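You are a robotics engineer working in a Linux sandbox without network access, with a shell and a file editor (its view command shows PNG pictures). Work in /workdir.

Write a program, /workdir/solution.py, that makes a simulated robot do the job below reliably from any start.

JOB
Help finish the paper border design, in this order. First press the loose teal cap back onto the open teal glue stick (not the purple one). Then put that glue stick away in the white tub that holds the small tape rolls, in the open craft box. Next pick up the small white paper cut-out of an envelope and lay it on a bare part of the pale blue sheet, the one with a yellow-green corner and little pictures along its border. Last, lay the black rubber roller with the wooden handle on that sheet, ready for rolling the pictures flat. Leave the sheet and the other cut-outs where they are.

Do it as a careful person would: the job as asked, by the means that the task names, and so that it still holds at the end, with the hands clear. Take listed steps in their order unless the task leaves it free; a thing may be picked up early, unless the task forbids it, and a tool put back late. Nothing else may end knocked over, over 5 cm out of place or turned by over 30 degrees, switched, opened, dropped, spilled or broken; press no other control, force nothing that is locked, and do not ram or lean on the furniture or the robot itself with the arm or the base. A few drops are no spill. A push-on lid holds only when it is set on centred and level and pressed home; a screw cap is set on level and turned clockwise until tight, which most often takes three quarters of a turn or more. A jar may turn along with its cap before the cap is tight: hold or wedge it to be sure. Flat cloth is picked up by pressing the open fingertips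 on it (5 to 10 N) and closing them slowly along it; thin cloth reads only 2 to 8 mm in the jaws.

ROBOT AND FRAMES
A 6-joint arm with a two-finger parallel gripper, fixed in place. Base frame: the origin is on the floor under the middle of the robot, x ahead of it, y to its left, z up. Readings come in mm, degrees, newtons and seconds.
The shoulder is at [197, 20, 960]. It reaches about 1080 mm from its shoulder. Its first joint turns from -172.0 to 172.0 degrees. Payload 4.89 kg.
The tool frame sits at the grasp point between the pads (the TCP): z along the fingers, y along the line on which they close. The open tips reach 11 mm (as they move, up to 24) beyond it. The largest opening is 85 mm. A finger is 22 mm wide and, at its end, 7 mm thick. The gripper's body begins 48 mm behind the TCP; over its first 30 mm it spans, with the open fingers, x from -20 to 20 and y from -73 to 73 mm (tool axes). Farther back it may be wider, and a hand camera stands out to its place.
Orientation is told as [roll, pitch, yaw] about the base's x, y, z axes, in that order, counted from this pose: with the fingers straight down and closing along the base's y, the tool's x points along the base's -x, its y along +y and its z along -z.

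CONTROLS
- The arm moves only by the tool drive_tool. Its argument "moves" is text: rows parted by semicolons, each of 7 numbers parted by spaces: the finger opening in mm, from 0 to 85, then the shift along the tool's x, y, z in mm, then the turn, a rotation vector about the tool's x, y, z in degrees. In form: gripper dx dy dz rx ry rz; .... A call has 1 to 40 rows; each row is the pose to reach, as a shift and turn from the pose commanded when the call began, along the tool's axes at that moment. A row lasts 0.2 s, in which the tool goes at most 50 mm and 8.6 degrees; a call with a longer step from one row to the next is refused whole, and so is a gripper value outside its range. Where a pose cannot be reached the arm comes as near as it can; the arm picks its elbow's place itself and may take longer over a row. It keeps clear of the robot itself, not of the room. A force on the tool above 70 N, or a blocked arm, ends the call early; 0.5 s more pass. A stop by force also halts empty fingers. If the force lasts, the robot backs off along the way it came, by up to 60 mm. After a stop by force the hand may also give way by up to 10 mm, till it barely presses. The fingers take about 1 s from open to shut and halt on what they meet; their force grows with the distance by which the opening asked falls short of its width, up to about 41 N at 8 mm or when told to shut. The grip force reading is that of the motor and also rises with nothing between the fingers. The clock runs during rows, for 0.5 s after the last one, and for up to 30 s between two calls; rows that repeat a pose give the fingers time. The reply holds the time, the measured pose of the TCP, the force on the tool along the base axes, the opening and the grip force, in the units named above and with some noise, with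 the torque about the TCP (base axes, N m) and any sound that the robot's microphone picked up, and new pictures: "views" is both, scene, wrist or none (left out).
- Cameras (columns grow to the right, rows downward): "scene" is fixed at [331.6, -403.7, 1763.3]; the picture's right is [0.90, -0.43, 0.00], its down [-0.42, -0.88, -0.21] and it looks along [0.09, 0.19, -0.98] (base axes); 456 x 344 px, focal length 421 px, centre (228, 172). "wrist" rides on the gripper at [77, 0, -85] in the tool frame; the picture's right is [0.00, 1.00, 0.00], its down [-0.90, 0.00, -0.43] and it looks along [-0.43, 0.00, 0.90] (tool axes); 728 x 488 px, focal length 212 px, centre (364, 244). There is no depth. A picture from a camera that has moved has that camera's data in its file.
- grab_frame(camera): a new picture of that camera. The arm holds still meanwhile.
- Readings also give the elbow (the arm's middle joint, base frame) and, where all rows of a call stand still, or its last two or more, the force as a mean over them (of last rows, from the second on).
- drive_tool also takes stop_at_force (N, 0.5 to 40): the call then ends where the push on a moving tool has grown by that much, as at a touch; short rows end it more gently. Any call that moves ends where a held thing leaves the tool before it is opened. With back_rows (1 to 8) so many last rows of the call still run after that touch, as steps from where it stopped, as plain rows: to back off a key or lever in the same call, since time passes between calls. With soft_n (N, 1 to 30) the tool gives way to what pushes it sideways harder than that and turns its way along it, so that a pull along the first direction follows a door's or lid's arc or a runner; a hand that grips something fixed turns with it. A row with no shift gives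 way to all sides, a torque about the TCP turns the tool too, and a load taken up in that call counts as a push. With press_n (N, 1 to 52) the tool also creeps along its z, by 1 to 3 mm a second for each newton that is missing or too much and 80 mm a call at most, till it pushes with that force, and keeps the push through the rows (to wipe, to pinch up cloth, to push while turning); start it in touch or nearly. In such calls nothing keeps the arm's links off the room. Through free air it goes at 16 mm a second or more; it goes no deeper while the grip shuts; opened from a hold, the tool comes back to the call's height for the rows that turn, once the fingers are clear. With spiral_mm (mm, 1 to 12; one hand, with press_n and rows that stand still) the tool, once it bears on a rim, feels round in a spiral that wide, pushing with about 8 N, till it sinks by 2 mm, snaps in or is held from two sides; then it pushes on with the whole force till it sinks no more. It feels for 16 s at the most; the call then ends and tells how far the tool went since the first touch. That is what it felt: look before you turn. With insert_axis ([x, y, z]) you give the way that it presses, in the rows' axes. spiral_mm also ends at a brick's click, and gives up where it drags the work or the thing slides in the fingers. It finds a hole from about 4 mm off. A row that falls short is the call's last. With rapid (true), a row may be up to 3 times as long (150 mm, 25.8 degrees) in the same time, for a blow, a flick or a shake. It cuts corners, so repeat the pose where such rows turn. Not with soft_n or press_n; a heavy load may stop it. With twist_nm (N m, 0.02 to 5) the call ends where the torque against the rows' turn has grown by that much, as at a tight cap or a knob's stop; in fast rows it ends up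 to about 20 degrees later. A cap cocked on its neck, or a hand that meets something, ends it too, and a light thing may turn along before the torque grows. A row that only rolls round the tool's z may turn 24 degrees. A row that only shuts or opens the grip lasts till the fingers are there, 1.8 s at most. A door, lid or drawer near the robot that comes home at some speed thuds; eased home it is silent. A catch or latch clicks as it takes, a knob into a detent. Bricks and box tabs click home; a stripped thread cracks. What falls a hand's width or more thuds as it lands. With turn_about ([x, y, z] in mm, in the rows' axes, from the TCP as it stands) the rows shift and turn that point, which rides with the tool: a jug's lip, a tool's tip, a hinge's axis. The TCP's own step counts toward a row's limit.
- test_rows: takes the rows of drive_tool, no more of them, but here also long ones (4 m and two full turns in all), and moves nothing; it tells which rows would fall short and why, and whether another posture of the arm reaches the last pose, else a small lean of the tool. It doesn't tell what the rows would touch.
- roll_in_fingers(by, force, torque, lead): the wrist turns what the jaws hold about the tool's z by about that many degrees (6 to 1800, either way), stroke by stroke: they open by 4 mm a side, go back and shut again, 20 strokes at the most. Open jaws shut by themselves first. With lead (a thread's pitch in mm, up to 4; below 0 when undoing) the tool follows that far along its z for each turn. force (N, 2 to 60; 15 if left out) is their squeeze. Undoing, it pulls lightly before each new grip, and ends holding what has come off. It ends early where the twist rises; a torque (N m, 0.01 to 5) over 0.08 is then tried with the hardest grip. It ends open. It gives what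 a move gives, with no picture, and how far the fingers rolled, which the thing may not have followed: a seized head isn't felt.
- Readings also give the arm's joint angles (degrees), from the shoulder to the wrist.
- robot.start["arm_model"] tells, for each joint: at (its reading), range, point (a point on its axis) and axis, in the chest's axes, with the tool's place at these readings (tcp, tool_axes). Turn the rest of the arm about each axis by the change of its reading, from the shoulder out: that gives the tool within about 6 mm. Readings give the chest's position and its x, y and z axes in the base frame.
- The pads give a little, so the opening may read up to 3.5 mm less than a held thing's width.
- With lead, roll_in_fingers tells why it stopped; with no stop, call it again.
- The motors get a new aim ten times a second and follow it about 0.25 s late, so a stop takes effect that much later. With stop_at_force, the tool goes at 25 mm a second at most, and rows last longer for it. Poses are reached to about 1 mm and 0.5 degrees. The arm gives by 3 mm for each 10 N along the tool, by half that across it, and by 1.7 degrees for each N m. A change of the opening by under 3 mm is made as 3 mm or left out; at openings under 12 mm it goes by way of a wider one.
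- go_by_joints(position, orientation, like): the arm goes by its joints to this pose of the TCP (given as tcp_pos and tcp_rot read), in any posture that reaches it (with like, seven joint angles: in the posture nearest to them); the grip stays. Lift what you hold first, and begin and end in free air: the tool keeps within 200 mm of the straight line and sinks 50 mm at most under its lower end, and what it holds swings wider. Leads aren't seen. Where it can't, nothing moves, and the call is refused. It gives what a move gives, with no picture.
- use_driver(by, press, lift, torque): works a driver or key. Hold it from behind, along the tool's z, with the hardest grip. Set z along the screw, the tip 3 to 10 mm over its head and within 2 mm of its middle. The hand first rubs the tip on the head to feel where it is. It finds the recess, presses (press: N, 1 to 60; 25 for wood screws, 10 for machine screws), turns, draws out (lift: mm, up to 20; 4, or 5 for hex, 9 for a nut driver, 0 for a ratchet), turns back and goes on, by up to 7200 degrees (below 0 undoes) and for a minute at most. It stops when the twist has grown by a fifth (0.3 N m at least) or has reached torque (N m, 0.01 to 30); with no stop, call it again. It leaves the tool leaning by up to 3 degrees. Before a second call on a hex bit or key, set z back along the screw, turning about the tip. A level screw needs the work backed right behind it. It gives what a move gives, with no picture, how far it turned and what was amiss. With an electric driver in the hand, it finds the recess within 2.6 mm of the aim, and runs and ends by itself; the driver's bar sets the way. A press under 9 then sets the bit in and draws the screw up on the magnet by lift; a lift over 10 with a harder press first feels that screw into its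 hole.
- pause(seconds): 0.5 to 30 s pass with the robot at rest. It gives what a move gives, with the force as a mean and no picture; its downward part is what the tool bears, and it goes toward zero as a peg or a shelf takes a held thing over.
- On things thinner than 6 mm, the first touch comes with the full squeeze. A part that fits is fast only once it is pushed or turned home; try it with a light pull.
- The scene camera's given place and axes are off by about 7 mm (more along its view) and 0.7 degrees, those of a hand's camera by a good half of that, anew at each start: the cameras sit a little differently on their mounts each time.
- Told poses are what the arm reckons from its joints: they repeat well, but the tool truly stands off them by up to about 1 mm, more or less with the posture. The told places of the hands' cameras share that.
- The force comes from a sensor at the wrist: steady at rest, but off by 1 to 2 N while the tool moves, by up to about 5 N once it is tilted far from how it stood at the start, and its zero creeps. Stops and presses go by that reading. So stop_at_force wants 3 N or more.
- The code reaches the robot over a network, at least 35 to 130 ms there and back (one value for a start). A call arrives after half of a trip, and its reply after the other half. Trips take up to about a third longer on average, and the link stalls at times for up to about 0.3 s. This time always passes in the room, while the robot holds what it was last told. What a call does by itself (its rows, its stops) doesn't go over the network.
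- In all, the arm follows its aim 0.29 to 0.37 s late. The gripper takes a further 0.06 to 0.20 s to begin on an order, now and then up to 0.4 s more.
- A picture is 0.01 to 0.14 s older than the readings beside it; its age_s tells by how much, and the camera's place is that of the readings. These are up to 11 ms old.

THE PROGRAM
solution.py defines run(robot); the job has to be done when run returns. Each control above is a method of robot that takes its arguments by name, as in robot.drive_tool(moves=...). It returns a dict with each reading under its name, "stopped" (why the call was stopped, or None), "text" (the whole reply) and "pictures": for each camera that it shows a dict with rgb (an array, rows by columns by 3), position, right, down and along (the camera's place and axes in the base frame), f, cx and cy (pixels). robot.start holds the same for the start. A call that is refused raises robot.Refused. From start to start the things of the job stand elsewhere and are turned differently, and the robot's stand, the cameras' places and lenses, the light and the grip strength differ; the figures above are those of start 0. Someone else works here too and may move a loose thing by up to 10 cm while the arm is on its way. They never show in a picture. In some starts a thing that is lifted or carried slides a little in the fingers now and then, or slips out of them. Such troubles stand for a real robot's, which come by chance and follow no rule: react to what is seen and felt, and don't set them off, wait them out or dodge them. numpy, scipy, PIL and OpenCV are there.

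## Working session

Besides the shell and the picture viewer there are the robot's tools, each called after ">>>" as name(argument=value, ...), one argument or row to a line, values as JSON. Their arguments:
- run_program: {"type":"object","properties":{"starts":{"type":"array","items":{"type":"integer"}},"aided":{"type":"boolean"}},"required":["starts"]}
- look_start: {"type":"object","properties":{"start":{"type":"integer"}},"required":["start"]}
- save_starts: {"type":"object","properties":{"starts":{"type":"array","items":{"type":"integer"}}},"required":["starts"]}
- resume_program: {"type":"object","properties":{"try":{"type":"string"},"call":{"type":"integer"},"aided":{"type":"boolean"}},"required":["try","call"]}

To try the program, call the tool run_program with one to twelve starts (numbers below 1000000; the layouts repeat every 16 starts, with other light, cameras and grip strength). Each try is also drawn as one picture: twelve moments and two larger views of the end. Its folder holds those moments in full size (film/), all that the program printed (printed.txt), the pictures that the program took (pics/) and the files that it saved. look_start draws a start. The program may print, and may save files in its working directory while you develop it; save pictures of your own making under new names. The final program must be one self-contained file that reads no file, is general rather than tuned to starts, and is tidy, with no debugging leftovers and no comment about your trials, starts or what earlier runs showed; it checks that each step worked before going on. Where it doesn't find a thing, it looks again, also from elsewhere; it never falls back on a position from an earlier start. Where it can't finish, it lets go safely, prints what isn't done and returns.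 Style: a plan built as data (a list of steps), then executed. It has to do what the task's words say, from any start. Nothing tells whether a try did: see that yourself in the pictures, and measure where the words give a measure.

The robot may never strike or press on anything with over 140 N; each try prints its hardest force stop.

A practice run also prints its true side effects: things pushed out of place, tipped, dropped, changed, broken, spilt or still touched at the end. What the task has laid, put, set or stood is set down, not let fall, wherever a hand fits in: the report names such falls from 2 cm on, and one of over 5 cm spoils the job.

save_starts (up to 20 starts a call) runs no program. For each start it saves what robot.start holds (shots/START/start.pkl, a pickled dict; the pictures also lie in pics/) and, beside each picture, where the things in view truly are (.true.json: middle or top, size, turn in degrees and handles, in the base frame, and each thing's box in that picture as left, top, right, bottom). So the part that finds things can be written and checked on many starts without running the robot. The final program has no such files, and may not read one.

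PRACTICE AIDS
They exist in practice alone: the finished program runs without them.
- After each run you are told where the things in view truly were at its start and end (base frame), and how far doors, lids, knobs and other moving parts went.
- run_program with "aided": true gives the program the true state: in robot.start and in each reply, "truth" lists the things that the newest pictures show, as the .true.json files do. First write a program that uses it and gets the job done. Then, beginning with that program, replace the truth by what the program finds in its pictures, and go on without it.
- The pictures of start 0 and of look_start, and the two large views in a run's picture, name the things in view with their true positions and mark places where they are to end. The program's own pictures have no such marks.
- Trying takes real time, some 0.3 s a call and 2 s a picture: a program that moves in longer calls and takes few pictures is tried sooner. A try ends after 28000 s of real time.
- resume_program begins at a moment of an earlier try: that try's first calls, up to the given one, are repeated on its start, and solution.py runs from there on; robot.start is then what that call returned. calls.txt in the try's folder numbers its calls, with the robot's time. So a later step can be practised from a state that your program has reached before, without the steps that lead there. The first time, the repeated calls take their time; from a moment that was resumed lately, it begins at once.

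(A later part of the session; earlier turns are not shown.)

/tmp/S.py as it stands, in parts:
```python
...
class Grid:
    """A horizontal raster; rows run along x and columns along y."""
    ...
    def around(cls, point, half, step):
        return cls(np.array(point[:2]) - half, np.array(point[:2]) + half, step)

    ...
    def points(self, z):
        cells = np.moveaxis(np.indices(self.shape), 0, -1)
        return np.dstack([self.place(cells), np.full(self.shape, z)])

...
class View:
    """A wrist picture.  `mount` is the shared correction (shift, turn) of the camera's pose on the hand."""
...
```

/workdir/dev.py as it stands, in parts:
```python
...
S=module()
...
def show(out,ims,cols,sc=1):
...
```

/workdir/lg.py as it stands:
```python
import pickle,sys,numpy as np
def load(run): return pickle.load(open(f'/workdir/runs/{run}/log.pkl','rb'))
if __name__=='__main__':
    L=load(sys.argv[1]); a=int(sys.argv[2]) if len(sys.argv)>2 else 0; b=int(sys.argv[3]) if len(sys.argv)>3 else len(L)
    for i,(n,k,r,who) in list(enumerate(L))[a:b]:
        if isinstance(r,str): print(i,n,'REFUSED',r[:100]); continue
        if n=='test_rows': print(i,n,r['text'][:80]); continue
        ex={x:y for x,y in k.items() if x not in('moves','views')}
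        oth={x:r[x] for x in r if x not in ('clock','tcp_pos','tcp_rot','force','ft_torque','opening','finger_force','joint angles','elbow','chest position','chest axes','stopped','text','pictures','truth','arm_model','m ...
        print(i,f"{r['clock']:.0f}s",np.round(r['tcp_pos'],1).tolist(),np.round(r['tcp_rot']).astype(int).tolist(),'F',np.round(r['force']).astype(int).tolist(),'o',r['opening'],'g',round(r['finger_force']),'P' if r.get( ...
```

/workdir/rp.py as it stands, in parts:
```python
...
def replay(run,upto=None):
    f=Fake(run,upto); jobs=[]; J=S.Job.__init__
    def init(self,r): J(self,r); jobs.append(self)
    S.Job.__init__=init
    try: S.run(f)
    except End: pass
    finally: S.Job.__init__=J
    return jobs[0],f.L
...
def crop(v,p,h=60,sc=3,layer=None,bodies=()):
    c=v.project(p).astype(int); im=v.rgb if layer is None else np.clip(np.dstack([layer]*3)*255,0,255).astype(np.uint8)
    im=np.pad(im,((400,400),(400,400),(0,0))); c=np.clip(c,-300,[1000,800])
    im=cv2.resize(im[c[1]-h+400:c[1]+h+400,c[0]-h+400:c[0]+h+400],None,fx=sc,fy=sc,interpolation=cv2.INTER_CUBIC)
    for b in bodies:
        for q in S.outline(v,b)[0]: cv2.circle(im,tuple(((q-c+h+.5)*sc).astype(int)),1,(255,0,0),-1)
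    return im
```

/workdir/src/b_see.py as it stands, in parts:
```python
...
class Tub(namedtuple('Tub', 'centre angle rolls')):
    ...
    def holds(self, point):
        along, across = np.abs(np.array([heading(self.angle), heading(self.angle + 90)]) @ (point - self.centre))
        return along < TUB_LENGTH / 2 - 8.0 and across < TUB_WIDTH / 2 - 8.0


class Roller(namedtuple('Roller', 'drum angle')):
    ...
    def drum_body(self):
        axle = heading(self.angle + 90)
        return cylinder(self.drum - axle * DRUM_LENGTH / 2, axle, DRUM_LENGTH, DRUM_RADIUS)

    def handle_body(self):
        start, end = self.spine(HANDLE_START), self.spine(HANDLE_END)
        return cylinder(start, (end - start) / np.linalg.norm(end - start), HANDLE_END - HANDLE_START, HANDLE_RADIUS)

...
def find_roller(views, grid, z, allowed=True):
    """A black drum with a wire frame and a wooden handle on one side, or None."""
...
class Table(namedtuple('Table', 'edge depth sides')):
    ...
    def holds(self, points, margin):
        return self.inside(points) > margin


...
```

>>> run_program(
  starts=[1,3,4,8],
)

```text
start 1: the program ran to its end; ended at 562 s after 177 calls; force stops 0; side effects: none; picture: runs/024_start1/film.png
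truly, at the start (base frame, mm): glue stick middle [435.0, -405.0, 796.0], turned -90.0 degrees; tape tub middle [433.0, -147.0, 777.0], turned -86.0 degrees; envelope cut-out middle [665.0, -354.0, 750.0], its own corners [[652.0, -327.0, 750.0], [645.0, -378.0, 751.0], [678.0, -383.0, 751.0], [685.0, -331.0, 750.0]], 100% lying open; border sheet middle [513.0, 56.0, 750.0], its own corners [[396.0, 188.0, 750.0], [414.0, -91.0, 750.0], [630.0, -76.0, 750.0], [612.0, 202.0, 750.0]], 100% lying open; rubber roller middle [423.0, -564.0, 762.0], turned 111.0 degrees; glue stick cap middle [412.0, -455.0, 832.0], turned -90.0 degrees; glue stick paste middle [435.0, -405.0, 797.0], slid to -0.0 (shut 0.0, open 48.0); glue stick middle [412.0, -455.0, 796.0], turned -90.0 degrees; box lid middle [498.0, -278.0, 769.0], turned to 188.0 degrees (shut 0.0, open 188.0); roller drum middle [399.0, -502.0, 766.0], turned to 2.9 degrees (shut 0.0, open 360.0); paper tape roll middle [425.0, -157.0, 765.0], turned -90.0 degrees; eraser middle [512.0, -165.0, 763.0], turned -82.0 degrees; cap cut-out middle [541.0, -456.0, 750.0], its own corners [[532.0, -439.0, 750.0], [534.0, -479.0, 751.0], [554.0, -452.0, 750.0], [548.0, -441.0, 750.0]], 100% lying open; button tub middle [501.0, -143.0, 777.0], turned -86.0 degrees; compartment box middle [488.0, -143.0, 770.0], turned -86.0 degrees; paper tape roll middle [441.0, -109.0, 765.0], turned -90.0 degrees
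truly, at the end (base frame, mm): glue stick middle [432.0, -143.0, 785.0], turned 4.0 degrees; tape tub middle [433.0, -147.0, 777.0], turned -86.0 degrees; envelope cut-out middle [548.0, 99.0, 751.0], its own corners [[557.0, 129.0, 750.0], [517.0, 94.0, 752.0], [539.0, 69.0, 752.0], [579.0, 103.0, 750.0]], 100% lying open; border sheet middle [513.0, 56.0, 750.0], its own corners [[400.0, 192.0, 750.0], [409.0, -87.0, 750.0], [625.0, -80.0, 750.0], [616.0, 198.0, 750.0]], 100% lying open; rubber roller middle [480.0, 79.0, 763.0], turned -80.0 degrees; tulip vase cut-out middle [413.0, 130.0, 751.0], its own corners [[405.0, 151.0, 751.0], [405.0, 111.0, 750.0], [422.0, 112.0, 752.0], [419.0, 151.0, 750.0]], 100% lying open; laptop cut-out middle [428.0, 181.0, 751.0], its own corners [[404.0, 192.0, 750.0], [403.0, 167.0, 751.0], [460.0, 179.0, 750.0], [456.0, 194.0, 750.0]], 100% lying open; desk cut-out middle [509.0, 191.0, 751.0], its own corners [[473.0, 194.0, 750.0], [480.0, 186.0, 751.0], [535.0, 187.0, 751.0], [544.0, 197.0, 750.0]], 100% lying open; jacket cut-out middle [416.0, 78.0, 751.0], its own corners [[405.0, 96.0, 751.0], [409.0, 61.0, 750.0], [427.0, 73.0, 750.0], [430.0, 91.0, 752.0]], 100% lying open; roller drum middle [492.0, 13.0, 766.0], turned to 175.5 degrees (shut 0.0, open 360.0); book cut-out middle [413.0, 38.0, 751.0], its own corners [[406.0, 46.0, 751.0], [412.0, 28.0, 750.0], [422.0, 35.0, 750.0], [417.0, 51.0, 751.0]], 100% lying open; backpack cut-out middle [582.0, 185.0, 751.0], its own corners [[552.0, 197.0, 750.0], [570.0, 170.0, 751.0], [605.0, 172.0, 751.0], [611.0, 199.0, 751.0]], 100% lying open; paint marker cap middle [664.0, -15.0, 864.0], turned -56.0 degrees; coffee cup cut-out middle [421.0, -4.0, 751.0], its own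 corners [[410.0, 3.0, 751.0], [414.0, -11.0, 751.0], [427.0, -13.0, 751.0], [429.0, 1.0, 751.0]], 100% lying open; whiteboard marker cap middle [680.0, -9.0, 871.0], turned -152.0 degrees; permanent marker cap middle [680.0, -26.0, 877.0], turned -90.0 degrees
truly, parts that move: glue stick paste slides from 0 (shut) to 48 (open) mm: -0 at the start, -0 to -0 on the way, 0 at the end; box lid turns from 0 (shut) to 188 (open) degrees: 188 at the start, 188 to 188 on the way, 188 at the end; roller drum turns from 0 (shut) to 360 (open) degrees: 2.9 at the start, 2.9 to 175.6 on the way, 175.5 at the end; glue stick wheel turns from 0 (shut) to 2880 (open) degrees: -0 at the start, -0 to -0 on the way, -0 at the end; glue stick wheel turns from 0 (shut) to 2880 (open) degrees: -0 at the start, -0 to -0 on the way, -0 at the end; glue stick wheel turns from 0 (shut) to 2880 (open) degrees: -0 at the start, -0 to -0 on the way, -0 at the end; box latch turns from 0 (shut) to 128 (open) degrees: 128 at the start, 128 to 128 on the way, 128 at the end; binder clip jaw turns from 0 (shut) to 35 (open) degrees: -0 at the start, -0 to -0 on the way, -0 at the end
Done: look over the table.
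Done: press the cap onto the teal glue stick.
DROP glue stick ['follow', 'carry', 'put_in_tub', 'attempt'] [ 452. -183.  900.] call 42
Trouble: a move ended early: the held thing left the tool.
Trouble: the glue stick is not in the fingers.
Done: put the glue stick in the tape tub.
Done: lay the envelope on the sheet.
DROP roller ['follow', 'carry', 'lay_roller', 'attempt'] [ 690. -380.  805.] call 90
Trouble: a move ended early: the held thing left the tool.
Trouble: the roller is not in the fingers.
DROP roller ['follow', 'carry', 'lay_roller', 'attempt'] [484.  70. 806.] call 103
Trouble: a move ended early: the held thing left the tool.
Trouble: the roller is not in the fingers.
Trouble: the roller is nowhere to be seen.
Trouble: the roller is nowhere to be seen.
Done: lay the roller on the sheet.

start 3: the program ran to its end; ended at 548 s after 182 calls; force stops 0; side effects: none; picture: runs/024_start3/film.png
truly, at the start (base frame, mm): glue stick middle [535.0, -355.0, 796.0], turned -90.0 degrees; tape tub middle [533.0, -97.0, 777.0], turned -86.0 degrees; envelope cut-out middle [765.0, -304.0, 750.0], its own corners [[752.0, -277.0, 750.0], [745.0, -328.0, 751.0], [778.0, -333.0, 751.0], [785.0, -281.0, 750.0]], 100% lying open; border sheet middle [613.0, 106.0, 750.0], its own corners [[496.0, 238.0, 750.0], [514.0, -41.0, 750.0], [730.0, -26.0, 750.0], [712.0, 252.0, 750.0]], 100% lying open; rubber roller middle [557.0, -576.0, 762.0], turned -141.0 degrees; glue stick cap middle [512.0, -405.0, 832.0], turned -90.0 degrees; glue stick middle [512.0, -405.0, 796.0], turned -90.0 degrees; glue stick paste middle [535.0, -355.0, 797.0], slid to -0.0 (shut 0.0, open 48.0); glue stick wheel middle [512.0, -405.0, 756.0], turned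 to -0.0 degrees (shut 0.0, open 2880.0); roller drum middle [505.0, -618.0, 766.0], turned to 2.9 degrees (shut 0.0, open 360.0); glue stick wheel middle [535.0, -355.0, 756.0], turned to -0.0 degrees (shut 0.0, open 2880.0); cap cut-out middle [641.0, -406.0, 750.0], its own corners [[632.0, -389.0, 750.0], [634.0, -429.0, 751.0], [654.0, -402.0, 750.0], [648.0, -391.0, 750.0]], 100% lying open
truly, at the end (base frame, mm): glue stick middle [555.0, -138.0, 804.0], turned -44.0 degrees; tape tub middle [538.0, -99.0, 777.0], turned -86.0 degrees; envelope cut-out middle [639.0, 160.0, 751.0], its own corners [[663.0, 140.0, 750.0], [647.0, 190.0, 752.0], [615.0, 180.0, 752.0], [631.0, 130.0, 750.0]], 100% lying open; border sheet middle [613.0, 106.0, 750.0], its own corners [[496.0, 238.0, 750.0], [514.0, -41.0, 750.0], [730.0, -26.0, 750.0], [712.0, 252.0, 750.0]], 100% lying open; rubber roller middle [578.0, 127.0, 763.0], turned -80.0 degrees; paint marker cap middle [764.0, 35.0, 864.0], turned -56.0 degrees; box latch middle [587.0, -15.0, 779.0], turned to 128.0 degrees (shut 0.0, open 128.0); permanent marker cap middle [780.0, 24.0, 877.0], turned -90.0 degrees; whiteboard marker cap middle [780.0, 41.0, 871.0], turned -152.0 degrees; highlighter cap middle [764.0, 15.0, 848.0], turned 59.0 degrees; roller drum middle [590.0, 61.0, 766.0], turned to 138.7 degrees (shut 0.0, open 360.0); glue stick cap middle [555.0, -138.0, 840.0], turned 79.0 degrees; ballpoint pen cap middle [794.0, -13.0, 876.0], turned -53.0 degrees; button middle [586.0, -46.0, 765.0], turned 161.0 degrees; felt pen cap middle [808.0, 51.0, 886.0], turned 139.0 degrees; button middle [601.0, -43.0, 762.0], turned -100.0 degrees
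truly, parts that move: glue stick paste slides from 0 (shut) to 48 (open) mm: -0 at the start, -0 to -0 on the way, 0 at the end; glue stick wheel turns from 0 (shut) to 2880 (open) degrees: -0 at the start, -0 to -0 on the way, -0 at the end; roller drum turns from 0 (shut) to 360 (open) degrees: 2.9 at the start, 2.9 to 138.7 on the way, 138.7 at the end; glue stick wheel turns from 0 (shut) to 2880 (open) degrees: -0 at the start, -0 to -0 on the way, 0 at the end; box lid turns from 0 (shut) to 188 (open) degrees: 188 at the start, 188 to 188 on the way, 188 at the end; glue stick wheel turns from 0 (shut) to 2880 (open) degrees: -0 at the start, -0 to -0 on the way, -0 at the end; binder clip jaw turns from 0 (shut) to 35 (open) degrees: -0 at the start, -0 to -0 on the way, -0 at the end; binder clip jaw turns from 0 (shut) to 35 (open) degrees: -0 at the start, -0 to -0 on the way, -0 at the end
Done: look over the table.
DROP cap ['follow', 'set_cap_on', 'attempt', 'run'] [ 530. -366.  871.] call 25
Trouble: a move ended early: the held thing left the tool.
Trouble: the cap is not in the fingers.
DROP cap ['follow', 'carry', 'set_down', 'bring_to_open'] [ 733. -418.  806.] call 40
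Trouble: a move ended early: the held thing left the tool.
Trouble: the cap is not in the fingers.
Done: press the cap onto the teal glue stick.
Done: put the glue stick in the tape tub.
Done: lay the envelope on the sheet.
DROP roller ['follow', 'carry', 'lay_roller', 'attempt'] [ 731. -425.  808.] call 145
Trouble: a move ended early: the held thing left the tool.
Trouble: the roller is not in the fingers.
DROP roller ['follow', 'carry', 'lay_roller', 'attempt'] [823. 168. 811.] call 165
Trouble: a move ended early: the held thing left the tool.
Trouble: the roller is not in the fingers.
Done: lay the roller on the sheet.

start 4: the program ran to its end; ended at 322 s after 105 calls; force stops 0; side effects: none; picture: runs/024_start4/film.png
truly, at the start (base frame, mm): glue stick middle [535.0, -405.0, 796.0], turned -90.0 degrees; tape tub middle [533.0, -147.0, 777.0], turned -86.0 degrees; envelope cut-out middle [765.0, -354.0, 750.0], its own corners [[752.0, -327.0, 750.0], [745.0, -378.0, 751.0], [778.0, -383.0, 751.0], [785.0, -331.0, 750.0]], 100% lying open; border sheet middle [613.0, 56.0, 750.0], its own corners [[496.0, 188.0, 750.0], [514.0, -91.0, 750.0], [730.0, -76.0, 750.0], [712.0, 202.0, 750.0]], 100% lying open; rubber roller middle [624.0, -743.0, 762.0], turned 124.0 degrees; glue stick cap middle [512.0, -455.0, 832.0], turned -90.0 degrees; glue stick paste middle [535.0, -405.0, 797.0], slid to -0.0 (shut 0.0, open 48.0); box lid middle [598.0, -278.0, 769.0], turned to 188.0 degrees (shut 0.0, open 188.0); paper tape roll middle [525.0, -157.0, 765.0], turned -90.0 degrees; glue stick middle [512.0, -455.0, 796.0], turned -90.0 degrees; button tub middle [601.0, -143.0, 777.0], turned -86.0 degrees; eraser middle [612.0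, -165.0, 763.0], turned -82.0 degrees; compartment box middle [588.0, -143.0, 770.0], turned -86.0 degrees; paper tape roll middle [541.0, -109.0, 765.0], turned -90.0 degrees; glue stick wheel middle [535.0, -405.0, 756.0], turned to -0.0 degrees (shut 0.0, open 2880.0); button middle [589.0, -107.0, 762.0], turned -150.0 degrees
truly, at the end (base frame, mm): glue stick middle [532.0, -144.0, 785.0], turned -176.0 degrees; tape tub middle [533.0, -147.0, 777.0], turned -86.0 degrees; envelope cut-out middle [652.0, 116.0, 751.0], its own corners [[673.0, 94.0, 750.0], [662.0, 145.0, 752.0], [629.0, 138.0, 752.0], [641.0, 87.0, 750.0]], 100% lying open; border sheet middle [613.0, 56.0, 750.0], its own corners [[496.0, 188.0, 750.0], [514.0, -90.0, 750.0], [730.0, -77.0, 750.0], [712.0, 202.0, 750.0]], 100% lying open; rubber roller middle [589.0, 82.0, 763.0], turned -60.0 degrees; tulip vase cut-out middle [511.0, 127.0, 751.0], its own corners [[503.0, 148.0, 751.0], [504.0, 107.0, 750.0], [521.0, 110.0, 752.0], [516.0, 149.0, 750.0]], 100% lying open; laptop cut-out middle [524.0, 178.0, 751.0], its own corners [[499.0, 189.0, 750.0], [500.0, 164.0, 751.0], [556.0, 178.0, 750.0], [551.0, 192.0, 750.0]], 100% lying open; desk cut-out middle [605.0, 190.0, 751.0], its own corners [[569.0, 193.0, 750.0], [576.0, 184.0, 751.0], [631.0, 187.0, 751.0], [640.0, 197.0, 750.0]], 100% lying open; jacket cut-out middle [516.0, 76.0, 751.0], its own corners [[505.0, 93.0, 751.0], [509.0, 59.0, 750.0], [527.0, 70.0, 750.0], [530.0, 89.0, 752.0]], 100% lying open; roller drum middle [622.0, 24.0, 766.0], turned to 3.8 degrees (shut 0.0, open 360.0); book cut-out middle [514.0, 36.0, 751.0], its own corners [[506.0, 43.0, 751.0], [513.0, 25.0, 750.0], [523.0, 33.0, 750.0], [517.0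, 49.0, 751.0]], 100% lying open; backpack cut-out middle [678.0, 187.0, 751.0], its own corners [[647.0, 198.0, 750.0], [667.0, 171.0, 751.0], [702.0, 175.0, 751.0], [706.0, 202.0, 751.0]], 100% lying open; coffee cup cut-out middle [522.0, -6.0, 751.0], its own corners [[511.0, 0.0, 751.0], [516.0, -13.0, 751.0], [529.0, -15.0, 751.0], [530.0, -1.0, 751.0]], 100% lying open; paint marker cap middle [764.0, -15.0, 864.0], turned -56.0 degrees; box latch middle [583.0, -63.0, 779.0], turned to 128.0 degrees (shut 0.0, open 128.0); whiteboard marker cap middle [780.0, -9.0, 871.0], turned -152.0 degrees
truly, parts that move: glue stick paste slides from 0 (shut) to 48 (open) mm: -0 at the start, -0 to -0 on the way, 0 at the end; box lid turns from 0 (shut) to 188 (open) degrees: 188 at the start, 188 to 188 on the way, 188 at the end; glue stick wheel turns from 0 (shut) to 2880 (open) degrees: -0 at the start, -0 to -0 on the way, -0 at the end; roller drum turns from 0 (shut) to 360 (open) degrees: 2.9 at the start, 2.9 to 3.8 on the way, 3.8 at the end; glue stick wheel turns from 0 (shut) to 2880 (open) degrees: -0 at the start, -0 to -0 on the way, -0 at the end; glue stick wheel turns from 0 (shut) to 2880 (open) degrees: -0 at the start, -0 to -0 on the way, 0 at the end; binder clip jaw turns from 0 (shut) to 35 (open) degrees: -0 at the start, -0 to -0 on the way, -0 at the end; box latch turns from 0 (shut) to 128 (open) degrees: 128 at the start, 128 to 128 on the way, 128 at the end
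Done: look over the table.
Done: press the cap onto the teal glue stick.
DROP glue stick ['follow', 'carry', 'put_in_tub', 'attempt'] [ 639. -377.  864.] call 44
Trouble: a move ended early: the held thing left the tool.
Trouble: the glue stick is not in the fingers.
Done: put the glue stick in the tape tub.
Done: lay the envelope on the sheet.
Done: lay the roller on the sheet.

start 8: the program ran to its end; ended at 268 s after 88 calls; force stops 0; side effects: none; picture: runs/024_start8/film.png
truly, at the start (base frame, mm): glue stick middle [485.0, -405.0, 796.0], turned -90.0 degrees; tape tub middle [483.0, -147.0, 777.0], turned -86.0 degrees; envelope cut-out middle [715.0, -354.0, 750.0], its own corners [[702.0, -327.0, 750.0], [695.0, -378.0, 751.0], [728.0, -383.0, 751.0], [735.0, -331.0, 750.0]], 100% lying open; border sheet middle [563.0, 56.0, 750.0], its own corners [[446.0, 188.0, 750.0], [464.0, -91.0, 750.0], [680.0, -76.0, 750.0], [662.0, 202.0, 750.0]], 100% lying open; rubber roller middle [519.0, -736.0, 762.0], turned 162.0 degrees; gel pen cap middle [758.0, -53.0, 882.0], turned -8.0 degrees; permanent marker cap middle [730.0, -27.0, 877.0], turned -90.0 degrees; felt pen cap middle [769.0, -35.0, 888.0], turned 39.0 degrees; paint marker cap middle [714.0, -15.0, 864.0], turned -56.0 degrees; felt pen cap middle [769.0, -17.0, 894.0], turned 89.0 degrees; whiteboard marker cap middle [730.0, -9.0, 871.0], turned -152.0 degrees; highlighter cap middle [714.0, -35.0, 848.0], turned 59.0 degrees; felt pen cap middle [758.0, 1.0, 886.0], turned 139.0 degrees; pencil middle [726.0, -61.0, 840.0], turned -100.0 degrees; gel pen middle [752.0, -48.0, 824.0], turned -8.0 degrees; permanent marker middle [730.0, -27.0, 821.0],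 turned -90.0 degrees
truly, at the end (base frame, mm): glue stick middle [485.0, -405.0, 796.0], turned -90.0 degrees; tape tub middle [483.0, -147.0, 777.0], turned -86.0 degrees; envelope cut-out middle [715.0, -354.0, 750.0], its own corners [[702.0, -327.0, 750.0], [695.0, -378.0, 751.0], [728.0, -383.0, 751.0], [735.0, -331.0, 750.0]], 100% lying open; border sheet middle [563.0, 56.0, 750.0], its own corners [[446.0, 188.0, 750.0], [464.0, -91.0, 750.0], [680.0, -76.0, 750.0], [662.0, 202.0, 750.0]], 100% lying open; rubber roller middle [519.0, -736.0, 762.0], turned 162.0 degrees; glue stick cap middle [782.0, -359.0, 763.0], turned -35.0 degrees; lamp cut-out middle [724.0, -275.0, 750.0], its own corners [[714.0, -247.0, 750.0], [711.0, -279.0, 750.0], [742.0, -286.0, 750.0], [729.0, -250.0, 750.0]], 100% lying open; felt pen cap middle [769.0, -35.0, 888.0], turned 39.0 degrees; camera cut-out middle [716.0, -465.0, 750.0], its own corners [[708.0, -444.0, 750.0], [698.0, -480.0, 751.0], [721.0, -486.0, 751.0], [730.0, -449.0, 750.0]], 100% lying open; felt pen cap middle [769.0, -17.0, 894.0], turned 89.0 degrees; permanent marker cap middle [730.0, -27.0, 877.0], turned -90.0 degrees; shoe cut-out middle [635.0, -421.0, 750.0], its own corners [[620.0, -408.0, 750.0], [637.0, -445.0, 751.0], [647.0, -411.0, 750.0], [639.0, -399.0, 750.0]], 100% lying open; highlighter cap middle [714.0, -35.0, 848.0], turned 59.0 degrees; felt pen cap middle [758.0, 1.0, 886.0], turned 139.0 degrees; whiteboard marker cap middle [730.0, -9.0, 871.0], turned -152.0 degrees; felt pen middle [760.0, -19.0, 830.0], turned 89.0 degrees
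truly, parts that move: box lid turns from 0 (shut) to 188 (open) degrees: 188 at the start, 188 to 188 on the way, 188 at the end; glue stick paste slides from 0 (shut) to 48 (open) mm: -0 at the start, -0 to -0 on the way, -0 at the end; binder clip jaw turns from 0 (shut) to 35 (open) degrees: -0 at the start, -0 to -0 on the way, -0 at the end; roller drum turns from 0 (shut) to 360 (open) degrees: 2.9 at the start, 2.9 to 2.9 on the way, 2.9 at the end; glue stick wheel turns from 0 (shut) to 2880 (open) degrees: -0 at the start, -0 to -0 on the way, -0 at the end; glue stick wheel turns from 0 (shut) to 2880 (open) degrees: -0 at the start, -0 to -0 on the way, -0 at the end; box latch turns from 0 (shut) to 128 (open) degrees: 128 at the start, 128 to 128 on the way, 128 at the end; binder clip jaw turns from 0 (shut) to 35 (open) degrees: -0 at the start, -0 to -0 on the way, -0 at the end
Done: look over the table.
DROP cap ['follow', 'carry', 'see_neck', 'set_cap_on'] [ 670. -353.  812.] call 22
Trouble: a move ended early: the held thing left the tool.
Trouble: the cap is not in the fingers.
Trouble: the arm cannot turn the cap where it lies.
Trouble: the arm cannot turn the cap where it lies.
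Trouble: the arm cannot turn the cap where it lies.
Trouble: the arm cannot turn the cap where it lies.
Trouble: the arm cannot turn the cap where it lies.
Trouble: the arm cannot turn the cap where it lies.
Trouble: the arm cannot turn the cap where it lies.
Trouble: the arm cannot turn the cap where it lies.
Trouble: the arm cannot turn the cap where it lies.
Not done: press the cap onto the teal glue stick; put the glue stick in the tape tub; lay the envelope on the sheet; lay the roller on the sheet.
```

```bash
cd /workdir && python3 - <<'E'
import lg
L=lg.load('024_start8')
for i,(n,k,r,w) in enumerate(L):
    if n=='test_rows': print(i,r['text'][:400] if isinstance(r,dict) else r); print(k['moves']); print(L[i-1][2]['tcp_pos'],L[i-1][2]['tcp_rot']); break
E
python3 lg.py 024_start8 22 40 | cut -c1-170; echo; python3 lg.py 024_start3 25 75 | grep -v 'look<\|jaws' | cut -c1-170; echo;  python3 lg.py 024_start1 100 180 | grep -v 'survey' | cut -c1-150
```

```text
39 would fall short: row 2, 3, 4 (row 2: joint 3 at its end (1 is at the shoulder); short by 9.0 mm and 8.0 degrees; another posture of the arm reaches the last pose)
85.00 0.00 0.06 -35.20 0.00 0.00 0.00; 85.00 18.73 23.95 -35.16 2.24 12.40 -20.22; 85.00 37.45 47.83 -35.12 8.91 23.99 -39.96; 85.00 56.18 71.72 -35.07 19.99 33.91 -58.66; 85.00 74.91 95.61 -35.03 35.38 41.19 -75.68; 85.00 74.91 95.39 89.73 35.38 41.19 -75.68; 85.00 74.91 95.42 72.43 35.38 41.19 -75.68; 85.00 75.17 93.68 70.59 30.13 35.07 -77.24; 85.00 75.47 91.71 68.99 24.85 28.93 -78.55; 85.00 75.80 89.56 67.66 19.56 22.76 -79.60; 85.00 76.16 87.26 66.63 14.26 16.59 -80.39; 85.00 76.53 84.84 65.91 8.95 10.40 -80.94; 85.00 76.91 82.34 65.52 3.63 4.20 -81.23; 85.00 77.30 79.82 65.46 -1.69 -1.99 -81.28; 85.00 77.68 77.32 65.73 -7.01 -8.19 -81.08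; 85.00 78.06 74.87 66.33 -12.33 -14.38 -80.62; 85.00 78.42 72.52 67.25 -17.63 -20.56 -79.92; 85.00 78.75 70.30 68.48 -22.93 -26.73 -78.96; 85.00 79.07 68.27 69.98 -28.21 -32.88 -77.75; 85.00 79.07 68.24 85.98 -28.21 -32.88 -77.75
[814.4, -465.7, 863.6] [0.1, 0.0, -26.3]
22 90s [670.2, -353.1, 812.2] [0, 0, 20] F [0, 0, 0] o 42.2 g 0     carry<see_neck<set_cap_on
23 91s [670.0, -353.1, 817.2] [0, 0, 20] F [0, 0, -1] o 42.2 g 0     carry<see_neck<set_cap_on
24 93s [670.0, -353.1, 817.3] [0, 0, 20] F [0, 0, -1] o 30.4 g 0     jaws<clear_hand<<genexpr><back_off
25 96s [669.9, -353.9, 983.5] [0, 0, 20] F [1, 0, -1] o 30.4 g 0     clear_hand<<genexpr><back_off
26 100s [641.1, -438.3, 923.9] [0, 0, -73] F [1, 1, 0] o 85.1 g 0 P    look<look_about<close_look<locate
27 103s [372.7, -517.9, 922.9] [0, 0, -74] F [1, 0, 0] o 85.1 g 0 P    look<look_about<close_look<locate
28 108s [798.9, -454.7, 865.2] [0, 0, -26] F [0, 0, 0] o 85.1 g 0 P    look<look_about<close_look<locate
29 110s [870.3, -311.7, 864.1] [0, 0, -26] F [1, 0, -1] o 85.1 g 0 P    look<look_about<close_look<locate
30 114s [799.9, -346.2, 819.8] [0, 0, 7] F [0, 0, 0] o 40.0 g 0     take_fallen<take_lying<bring_to_open<fin
31 117s [800.1, -345.0, 775.9] [0, 0, 7] F [1, 0, 1] o 40.0 g 0   {'stop_at_force': 3.0}  feel<take_fallen<take_lying<bring_to_ope
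32 120s [800.1, -345.1, 776.0] [0, 0, 7] F [0, 0, 1] o 25.3 g 41 P    jaws<grip_rod<take_fallen<take_lying<bri
33 123s [781.6, -359.7, 805.4] [0, 0, 54] F [1, 1, 0] o 25.3 g 41     carry<set_down<bring_to_open<find_uprigh
34 125s [781.5, -358.8, 776.1] [0, 0, 54] F [0, 0, 1] o 25.3 g 40  stopped in row 9: the force on the tool changed by {'stop_at_force': 3.0}  feel<lower<set_down<bring_to
35 127s [781.5, -358.8, 776.0] [0, 0, 54] F [1, 0, 0] o 44.2 g 0     jaws<let_go<set_down<bring_to_open<find_
36 129s [781.4, -358.8, 821.0] [0, 0, 54] F [1, 0, 0] o 44.2 g 0     let_go<set_down<bring_to_open<find_uprig
37 133s [885.8, -322.2, 863.6] [0, 0, -26] F [1, 0, 0] o 85.1 g 0 P    look<look_about<close_look<locate
38 135s [814.4, -465.7, 863.6] [0, 0, -26] F [0, 0, 0] o 85.1 g 0 P    look<look_about<close_look<locate
39 test_rows would fall short: row 2, 3, 4 (row 2: joint 3 at its end (1 is at the shoulder);

25 95s [529.6, -365.8, 871.1] [0, -16, 60] F [1, 0, 0] o 41.6 g 0     set_cap_on<DEV_RUN
26 96s [528.9, -367.0, 875.8] [0, -16, 60] F [0, 1, 0] o 41.6 g 0     set_cap_on<DEV_RUN
28 100s [528.8, -367.3, 984.9] [0, 0, 60] F [0, 0, 0] o 29.6 g 0     clear_hand<<genexpr><back_off
36 124s [564.1, -280.7, 833.9] [0, 0, 4] F [0, 0, 0] o 40.4 g 0     take_fallen<take_lying<bring_to_open<fin
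37 127s [563.4, -280.9, 788.4] [0, 0, 3] F [0, 0, 0] o 40.4 g 0   {'stop_at_force': 3.0}  feel<take_fallen<take_lying<bring_to_ope
39 139s [733.2, -418.5, 806.5] [0, 1, 48] F [0, 1, 0] o 42.4 g 0     carry<set_down<bring_to_open<find_uprigh
40 140s [733.2, -418.4, 806.5] [0, 1, 48] F [0, 0, 0] o 42.4 g 0     carry<set_down<bring_to_open<find_uprigh
41 141s [733.2, -418.4, 810.9] [0, 1, 48] F [0, 1, 0] o 42.4 g 0     carry<set_down<bring_to_open<find_uprigh
43 145s [733.1, -418.1, 984.5] [0, 0, 48] F [0, 0, 0] o 30.4 g 0     clear_hand<<genexpr><back_off
50 170s [591.3, -395.1, 815.6] [0, 0, -32] F [-1, 0, 0] o 50.1 g 0 P    take_standing<bring_to_open<find_upright
51 172s [592.3, -394.7, 784.6] [0, 0, -32] F [0, 0, 0] o 50.1 g 0   {'stop_at_force': 4.0}  feel<take_standing<bring_to_open<find_up
53 178s [732.9, -417.2, 814.8] [0, 0, 49] F [-1, 0, 0] o 25.6 g 21     carry<set_down<bring_to_open<find_uprigh
54 181s [733.9, -418.2, 784.6] [0, 0, 49] F [0, 0, 1] o 25.6 g 21  stopped in row 9: the force on the tool changed by {'stop_at_force': 3.0}  feel<lower<set_down<bring_to
56 184s [733.9, -418.0, 829.2] [0, 0, 49] F [0, 0, 0] o 43.9 g 0     let_go<set_down<bring_to_open<find_uprig
59 test_rows every row is in reach
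60 196s [713.7, -445.9, 899.2] [0, -38, 44] F [0, 0, 0] o 40.0 g 0     take_fallen<tip_over<find_upright<take_c
61 197s [706.3, -448.7, 813.2] [0, -40, 49] F [1, 0, 1] o 40.0 g 0     take_fallen<tip_over<find_upright<take_c
62 201s [724.9, -427.2, 778.6] [0, -40, 49] F [0, 0, 1] o 40.0 g 0   {'stop_at_force': 3.0}  feel<take_fallen<tip_over<find_upright<t
64 206s [742.8, -407.4, 792.8] [0, 50, 48] F [-1, 1, -1] o 25.6 g 20     tip_over<find_upright<take_cap
65 208s [743.2, -406.2, 775.9] [0, 50, 49] F [-2, 0, 1] o 25.6 g 21  stopped in row 6: the force on the tool changed by {'stop_at_force': 3.0}  feel<lower<tip_over<find_u
67 212s [766.1, -380.5, 804.9] [0, 50, 49] F [-1, 1, -1] o 43.9 g 0     let_go<tip_over<find_upright<take_cap
68 213s [784.2, -359.7, 821.4] [0, 50, 49] F [-1, 1, -1] o 43.9 g 0     clear_hand<tip_over<find_upright<take_ca
69 217s [783.9, -360.3, 984.5] [0, 0, 49] F [0, 0, 0] o 43.6 g 0     clear_hand<tip_over<find_upright<take_ca
72 test_rows every row is in reach
73 229s [709.1, -452.4, 900.3] [0, -37, 43] F [1, 0, 1] o 40.4 g 0     take_fallen<tip_over<find_upright<take_c
74 231s [707.3, -447.3, 811.3] [0, -40, 48] F [1, 0, 1] o 40.4 g 0     take_fallen<tip_over<find_upright<take_c

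100 299s [608.4, -429.2, 776.5] [0, 0, -87] F [0, -1, 2] o 20.8 g 27     jaws<take_roller<DEV_RUN
101 310s [574.4, 93.8, 808.4] [1, 0, 28] F [1, -1, 0] o 20.8 g 28     carry<lay_roller<DEV_RUN
102 312s [483.5, 69.8, 806.2] [0, 0, 97] F [1, -1, 0] o 42.4 g 0     carry<lay_roller<DEV_RUN
103 314s [483.7, 69.8, 806.2] [0, 0, 97] F [1, -1, 0] o 42.4 g 0     carry<lay_roller<DEV_RUN
104 314s [483.7, 69.6, 811.4] [0, 0, 97] F [1, -1, 0] o 42.4 g 0     carry<lay_roller<DEV_RUN
105 316s [483.7, 69.6, 811.5] [0, 0, 97] F [1, -1, 0] o 29.6 g 0     jaws<clear_hand<<genexpr><back_off
106 318s [483.0, 70.4, 983.8] [0, 0, 97] F [0, -1, -1] o 29.6 g 0     clear_hand<<genexpr><back_off
107 323s [588.3, 76.1, 943.6] [0, 0, 8] F [0, 0, 1] o 85.2 g 0 P    look<close_look<locate<find_roller
108 326s [567.9, 17.4, 943.4] [0, 0, 2] F [1, 0, 0] o 85.2 g 0 P    look<close_look<locate<find_roller
109 330s [553.6, 130.9, 878.9] [0, 0, 58] F [0, -1, 0] o 85.2 g 0 P    look<close_look<locate<find_roller
110 333s [547.5, 103.6, 878.9] [0, 0, 58] F [1, 0, 0] o 85.2 g 0 P    look<close_look<locate<find_roller
119 364s [545.3, 104.9, 880.6] [0, 0, 58] F [1, 0, 1] o 85.2 g 0 P    look<close_look<locate<find_roller
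126 391s [547.6, 104.0, 877.8] [0, 0, 58] F [0, -1, 1] o 85.2 g 0 P    look<close_look<locate<find_roller
127 394s [547.7, 104.4, 983.5] [0, 0, 58] F [0, -1, 0] o 85.2 g 0     clear_hand<<genexpr><back_off
128 397s [589.1, 76.4, 943.7] [0, 0, 8] F [0, 0, 0] o 85.2 g 0 P    look<close_look<locate<find_roller
129 400s [567.3, 17.1, 944.1] [0, 0, 2] F [0, 0, 0] o 85.2 g 0 P    look<close_look<locate<find_roller
130 404s [553.1, 130.4, 878.4] [0, 0, 58] F [0, -1, 1] o 85.2 g 0 P    look<close_look<locate<find_roller
131 407s [547.8, 104.4, 879.0] [0, 0, 58] F [0, 0, 1] o 85.2 g 0 P    look<close_look<locate<find_roller
140 439s [548.9, 104.3, 878.8] [0, 0, 58] F [1, 0, 0] o 85.2 g 0 P    look<close_look<locate<find_roller
147 465s [549.8, 103.8, 878.1] [0, 0, 58] F [1, -1, 0] o 85.2 g 0 P    look<close_look<locate<find_roller
148 468s [550.4, 103.5, 983.6] [0, 0, 58] F [0, -1, -1] o 85.2 g 0     clear_hand<<genexpr><back_off
149 471s [588.7, 76.3, 943.9] [0, 0, 8] F [0, -1, 0] o 85.2 g 0 P    look<close_look<locate<find_roller
150 474s [567.5, 17.8, 944.1] [0, 0, 2] F [1, 0, 0] o 85.2 g 0 P    look<close_look<locate<find_roller
151 479s [553.3, 130.2, 878.3] [0, 0, 58] F [0, 0, 0] o 85.2 g 0 P    look<close_look<locate<find_roller
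152 482s [547.8, 105.0, 879.0] [0, 0, 58] F [1, 0, 0] o 85.2 g 0 P    look<close_look<locate<find_roller
161 513s [549.1, 104.3, 876.3] [0, 0, 58] F [0, 0, 1] o 85.2 g 0 P    look<close_look<locate<find_roller
168 540s [548.7, 104.8, 881.5] [0, 0, 58] F [0, 0, 0] o 85.2 g 0 P    look<close_look<locate<find_roller
169 544s [523.1, 64.4, 821.5] [0, 0, 57] F [0, -1, 1] o 38.0 g 0 P    take_roller<DEV_RUN
170 547s [523.0, 64.5, 776.5] [0, 0, 57] F [0, -1, 0] o 38.0 g 0   {'stop_at_force': 4.0}  feel<take_roller<DEV_RUN
171 549s [523.0, 64.5, 776.5] [0, 0, 57] F [0, 0, 0] o 20.8 g 28     jaws<take_roller<DEV_RUN
172 552s [481.0, 72.1, 806.4] [0, 0, 100] F [0, 0, -1] o 20.8 g 28     carry<lay_roller<DEV_RUN
173 554s [481.2, 72.1, 776.6] [0, 0, 100] F [1, -1, 0] o 20.8 g 28   {'stop_at_force': 16.0}  feel<lay_roller<DEV_RUN
174 556s [481.4, 72.1, 775.9] [0, 0, 100] F [0, -1, 0] o 38.4 g 0     jaws<let_go<lay_roller<DEV_RUN
175 558s [481.8, 72.0, 821.5] [0, 0, 100] F [0, 0, 0] o 38.4 g 0     let_go<lay_roller<DEV_RUN
176 560s [468.5, 143.1, 962.6] [0, 0, 100] F [0, -2, 0] o 85.2 g 0 P    look<check_roller
177 562s [468.7, 142.8, 984.4] [0, 0, 100] F [0, 0, -1] o 85.2 g 0     clear_hand<<genexpr><back_off
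```

```bash
cd /workdir && cat > t_r2.py <<'E'
from rp import *
job,L=replay('024_start1',17); z=job.z; mount=job.arm.mount
S.DEBUG=True; ims=[]
for i in (107,108,109,110,119,168):
    v=S.View(L[i][2],mount); print(i); p=np.array([520.,30,z])
    grid=S.Grid.around(p,170.,2.)
    r=S.find_roller([v],grid,z,job.table.holds(grid.points(z),-25.)); print(r)
    ims.append(crop(v,p,130,2,bodies=[r.drum_body(),r.handle_body()] if r else []))
show('v/a.png',ims,3)
E
python3 t_r2.py
```

```text
Done: look over the table.
107
    rol [491.  15.  58.] 0.07 0.53 0.376
    rol [704. -75. 224.] -0.0 0.28 -0.0
    rol [491.  15.  58.] 0.07 0.53 0.375
    rol [496. 207. 273.] -0.0 0.17 -0.001
    rol [527. 208. 273.] -0.0 0.2 -0.004
    rol [483. 207.  93.] -0.01 0.17 -0.006
    rol [442. 205. 269.] -0.01 0.11 -0.003
    rol [616. 198. 116.] -0.01 0.07 -0.002
Roller(drum=array([490.87217043,  14.72887721, 764.8       ]), angle=np.float64(57.791416671746845))
108
    rol [491.  15.  58.] -0.01 0.46 0.321
    rol [429. 203. 273.] -0.04 0.11 -0.016
    rol [462. 205.  93.] -0.01 0.17 -0.007
    rol [440. 204. 270.] -0.0 0.15 -0.002
    rol [605. 210.  86.] -0.02 0.23 -0.017
    rol [576. 210. 272.] -0.04 0.25 -0.041
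    rol [462. 205.  93.] -0.01 0.17 -0.007
    rol [491.  15.  58.] -0.01 0.46 0.321
Roller(drum=array([490.98153228,  14.68329444, 764.8       ]), angle=np.float64(57.83076583829647))
109
    rol [491.  15.  58.] 0.08 0.51 0.331
    rol [726. -96. 228.] -0.0 0.18 -0.002
    rol [344.  82.  -1.] -0.01 0.1 -0.003
    rol [483. 206. 272.] -0.01 0.19 -0.005
    rol [670. -39.  41.] -0.01 0.12 -0.006
    rol [491.  15.  58.] 0.08 0.51 0.331
    rol [344. 115. 180.] -0.02 0.08 -0.008
    rol [347. 161. 351.] 0.0 0.05 0.001
Roller(drum=array([490.52964289,  14.8419732 , 764.8       ]), angle=np.float64(57.873457572371066))
110
    rol [491.  15.  58.] -0.01 0.54 -0.016
    rol [688. -45. 333.] -0.02 0.01 -0.001
    rol [344.  29. 178.] -0.0 0.13 -0.0
    rol [449. 203. 273.] -0.01 0.15 -0.004
    rol [345.  94. 364.] -0.01 0.08 -0.004
    rol [345. 126. 358.] -0.01 0.07 -0.003
    rol [670. -38.  49.] -0.01 0.14 -0.007
    rol [350. 169. 350.] -0.02 0.05 -0.004
None
119
    rol [491.  15.  58.] -0.0 0.52 -0.009
    rol [683. -23. 305.] -0.01 0.13 -0.006
    rol [344.  52. 360.] -0.02 0.11 -0.005
    rol [446. 203.  93.] -0.02 0.15 -0.009
    rol [491.  15.  58.] -0.0 0.52 -0.009
    rol [344.  95. 364.] -0.01 0.08 -0.003
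    rol [345. 134. 357.] -0.01 0.07 -0.003
    rol [671. -38.  49.] -0.01 0.13 -0.005
None
168
    rol [491.  15.  57.] 0.03 0.51 0.052
    rol [702. -27. 177.] -0.01 0.08 -0.003
    rol [344.  31. 358.] -0.02 0.13 -0.004
    rol [449. 203.  94.] -0.02 0.16 -0.006
    rol [344.  96. 363.] -0.01 0.08 -0.004
    rol [344. 129. 360.] -0.01 0.06 -0.002
    rol [684. -50.  50.] -0.01 0.14 -0.004
    rol [491.  15.  57.] 0.02 0.51 0.051
Roller(drum=array([490.94165759,  14.74030356, 764.8       ]), angle=np.float64(57.25728580792819))
```

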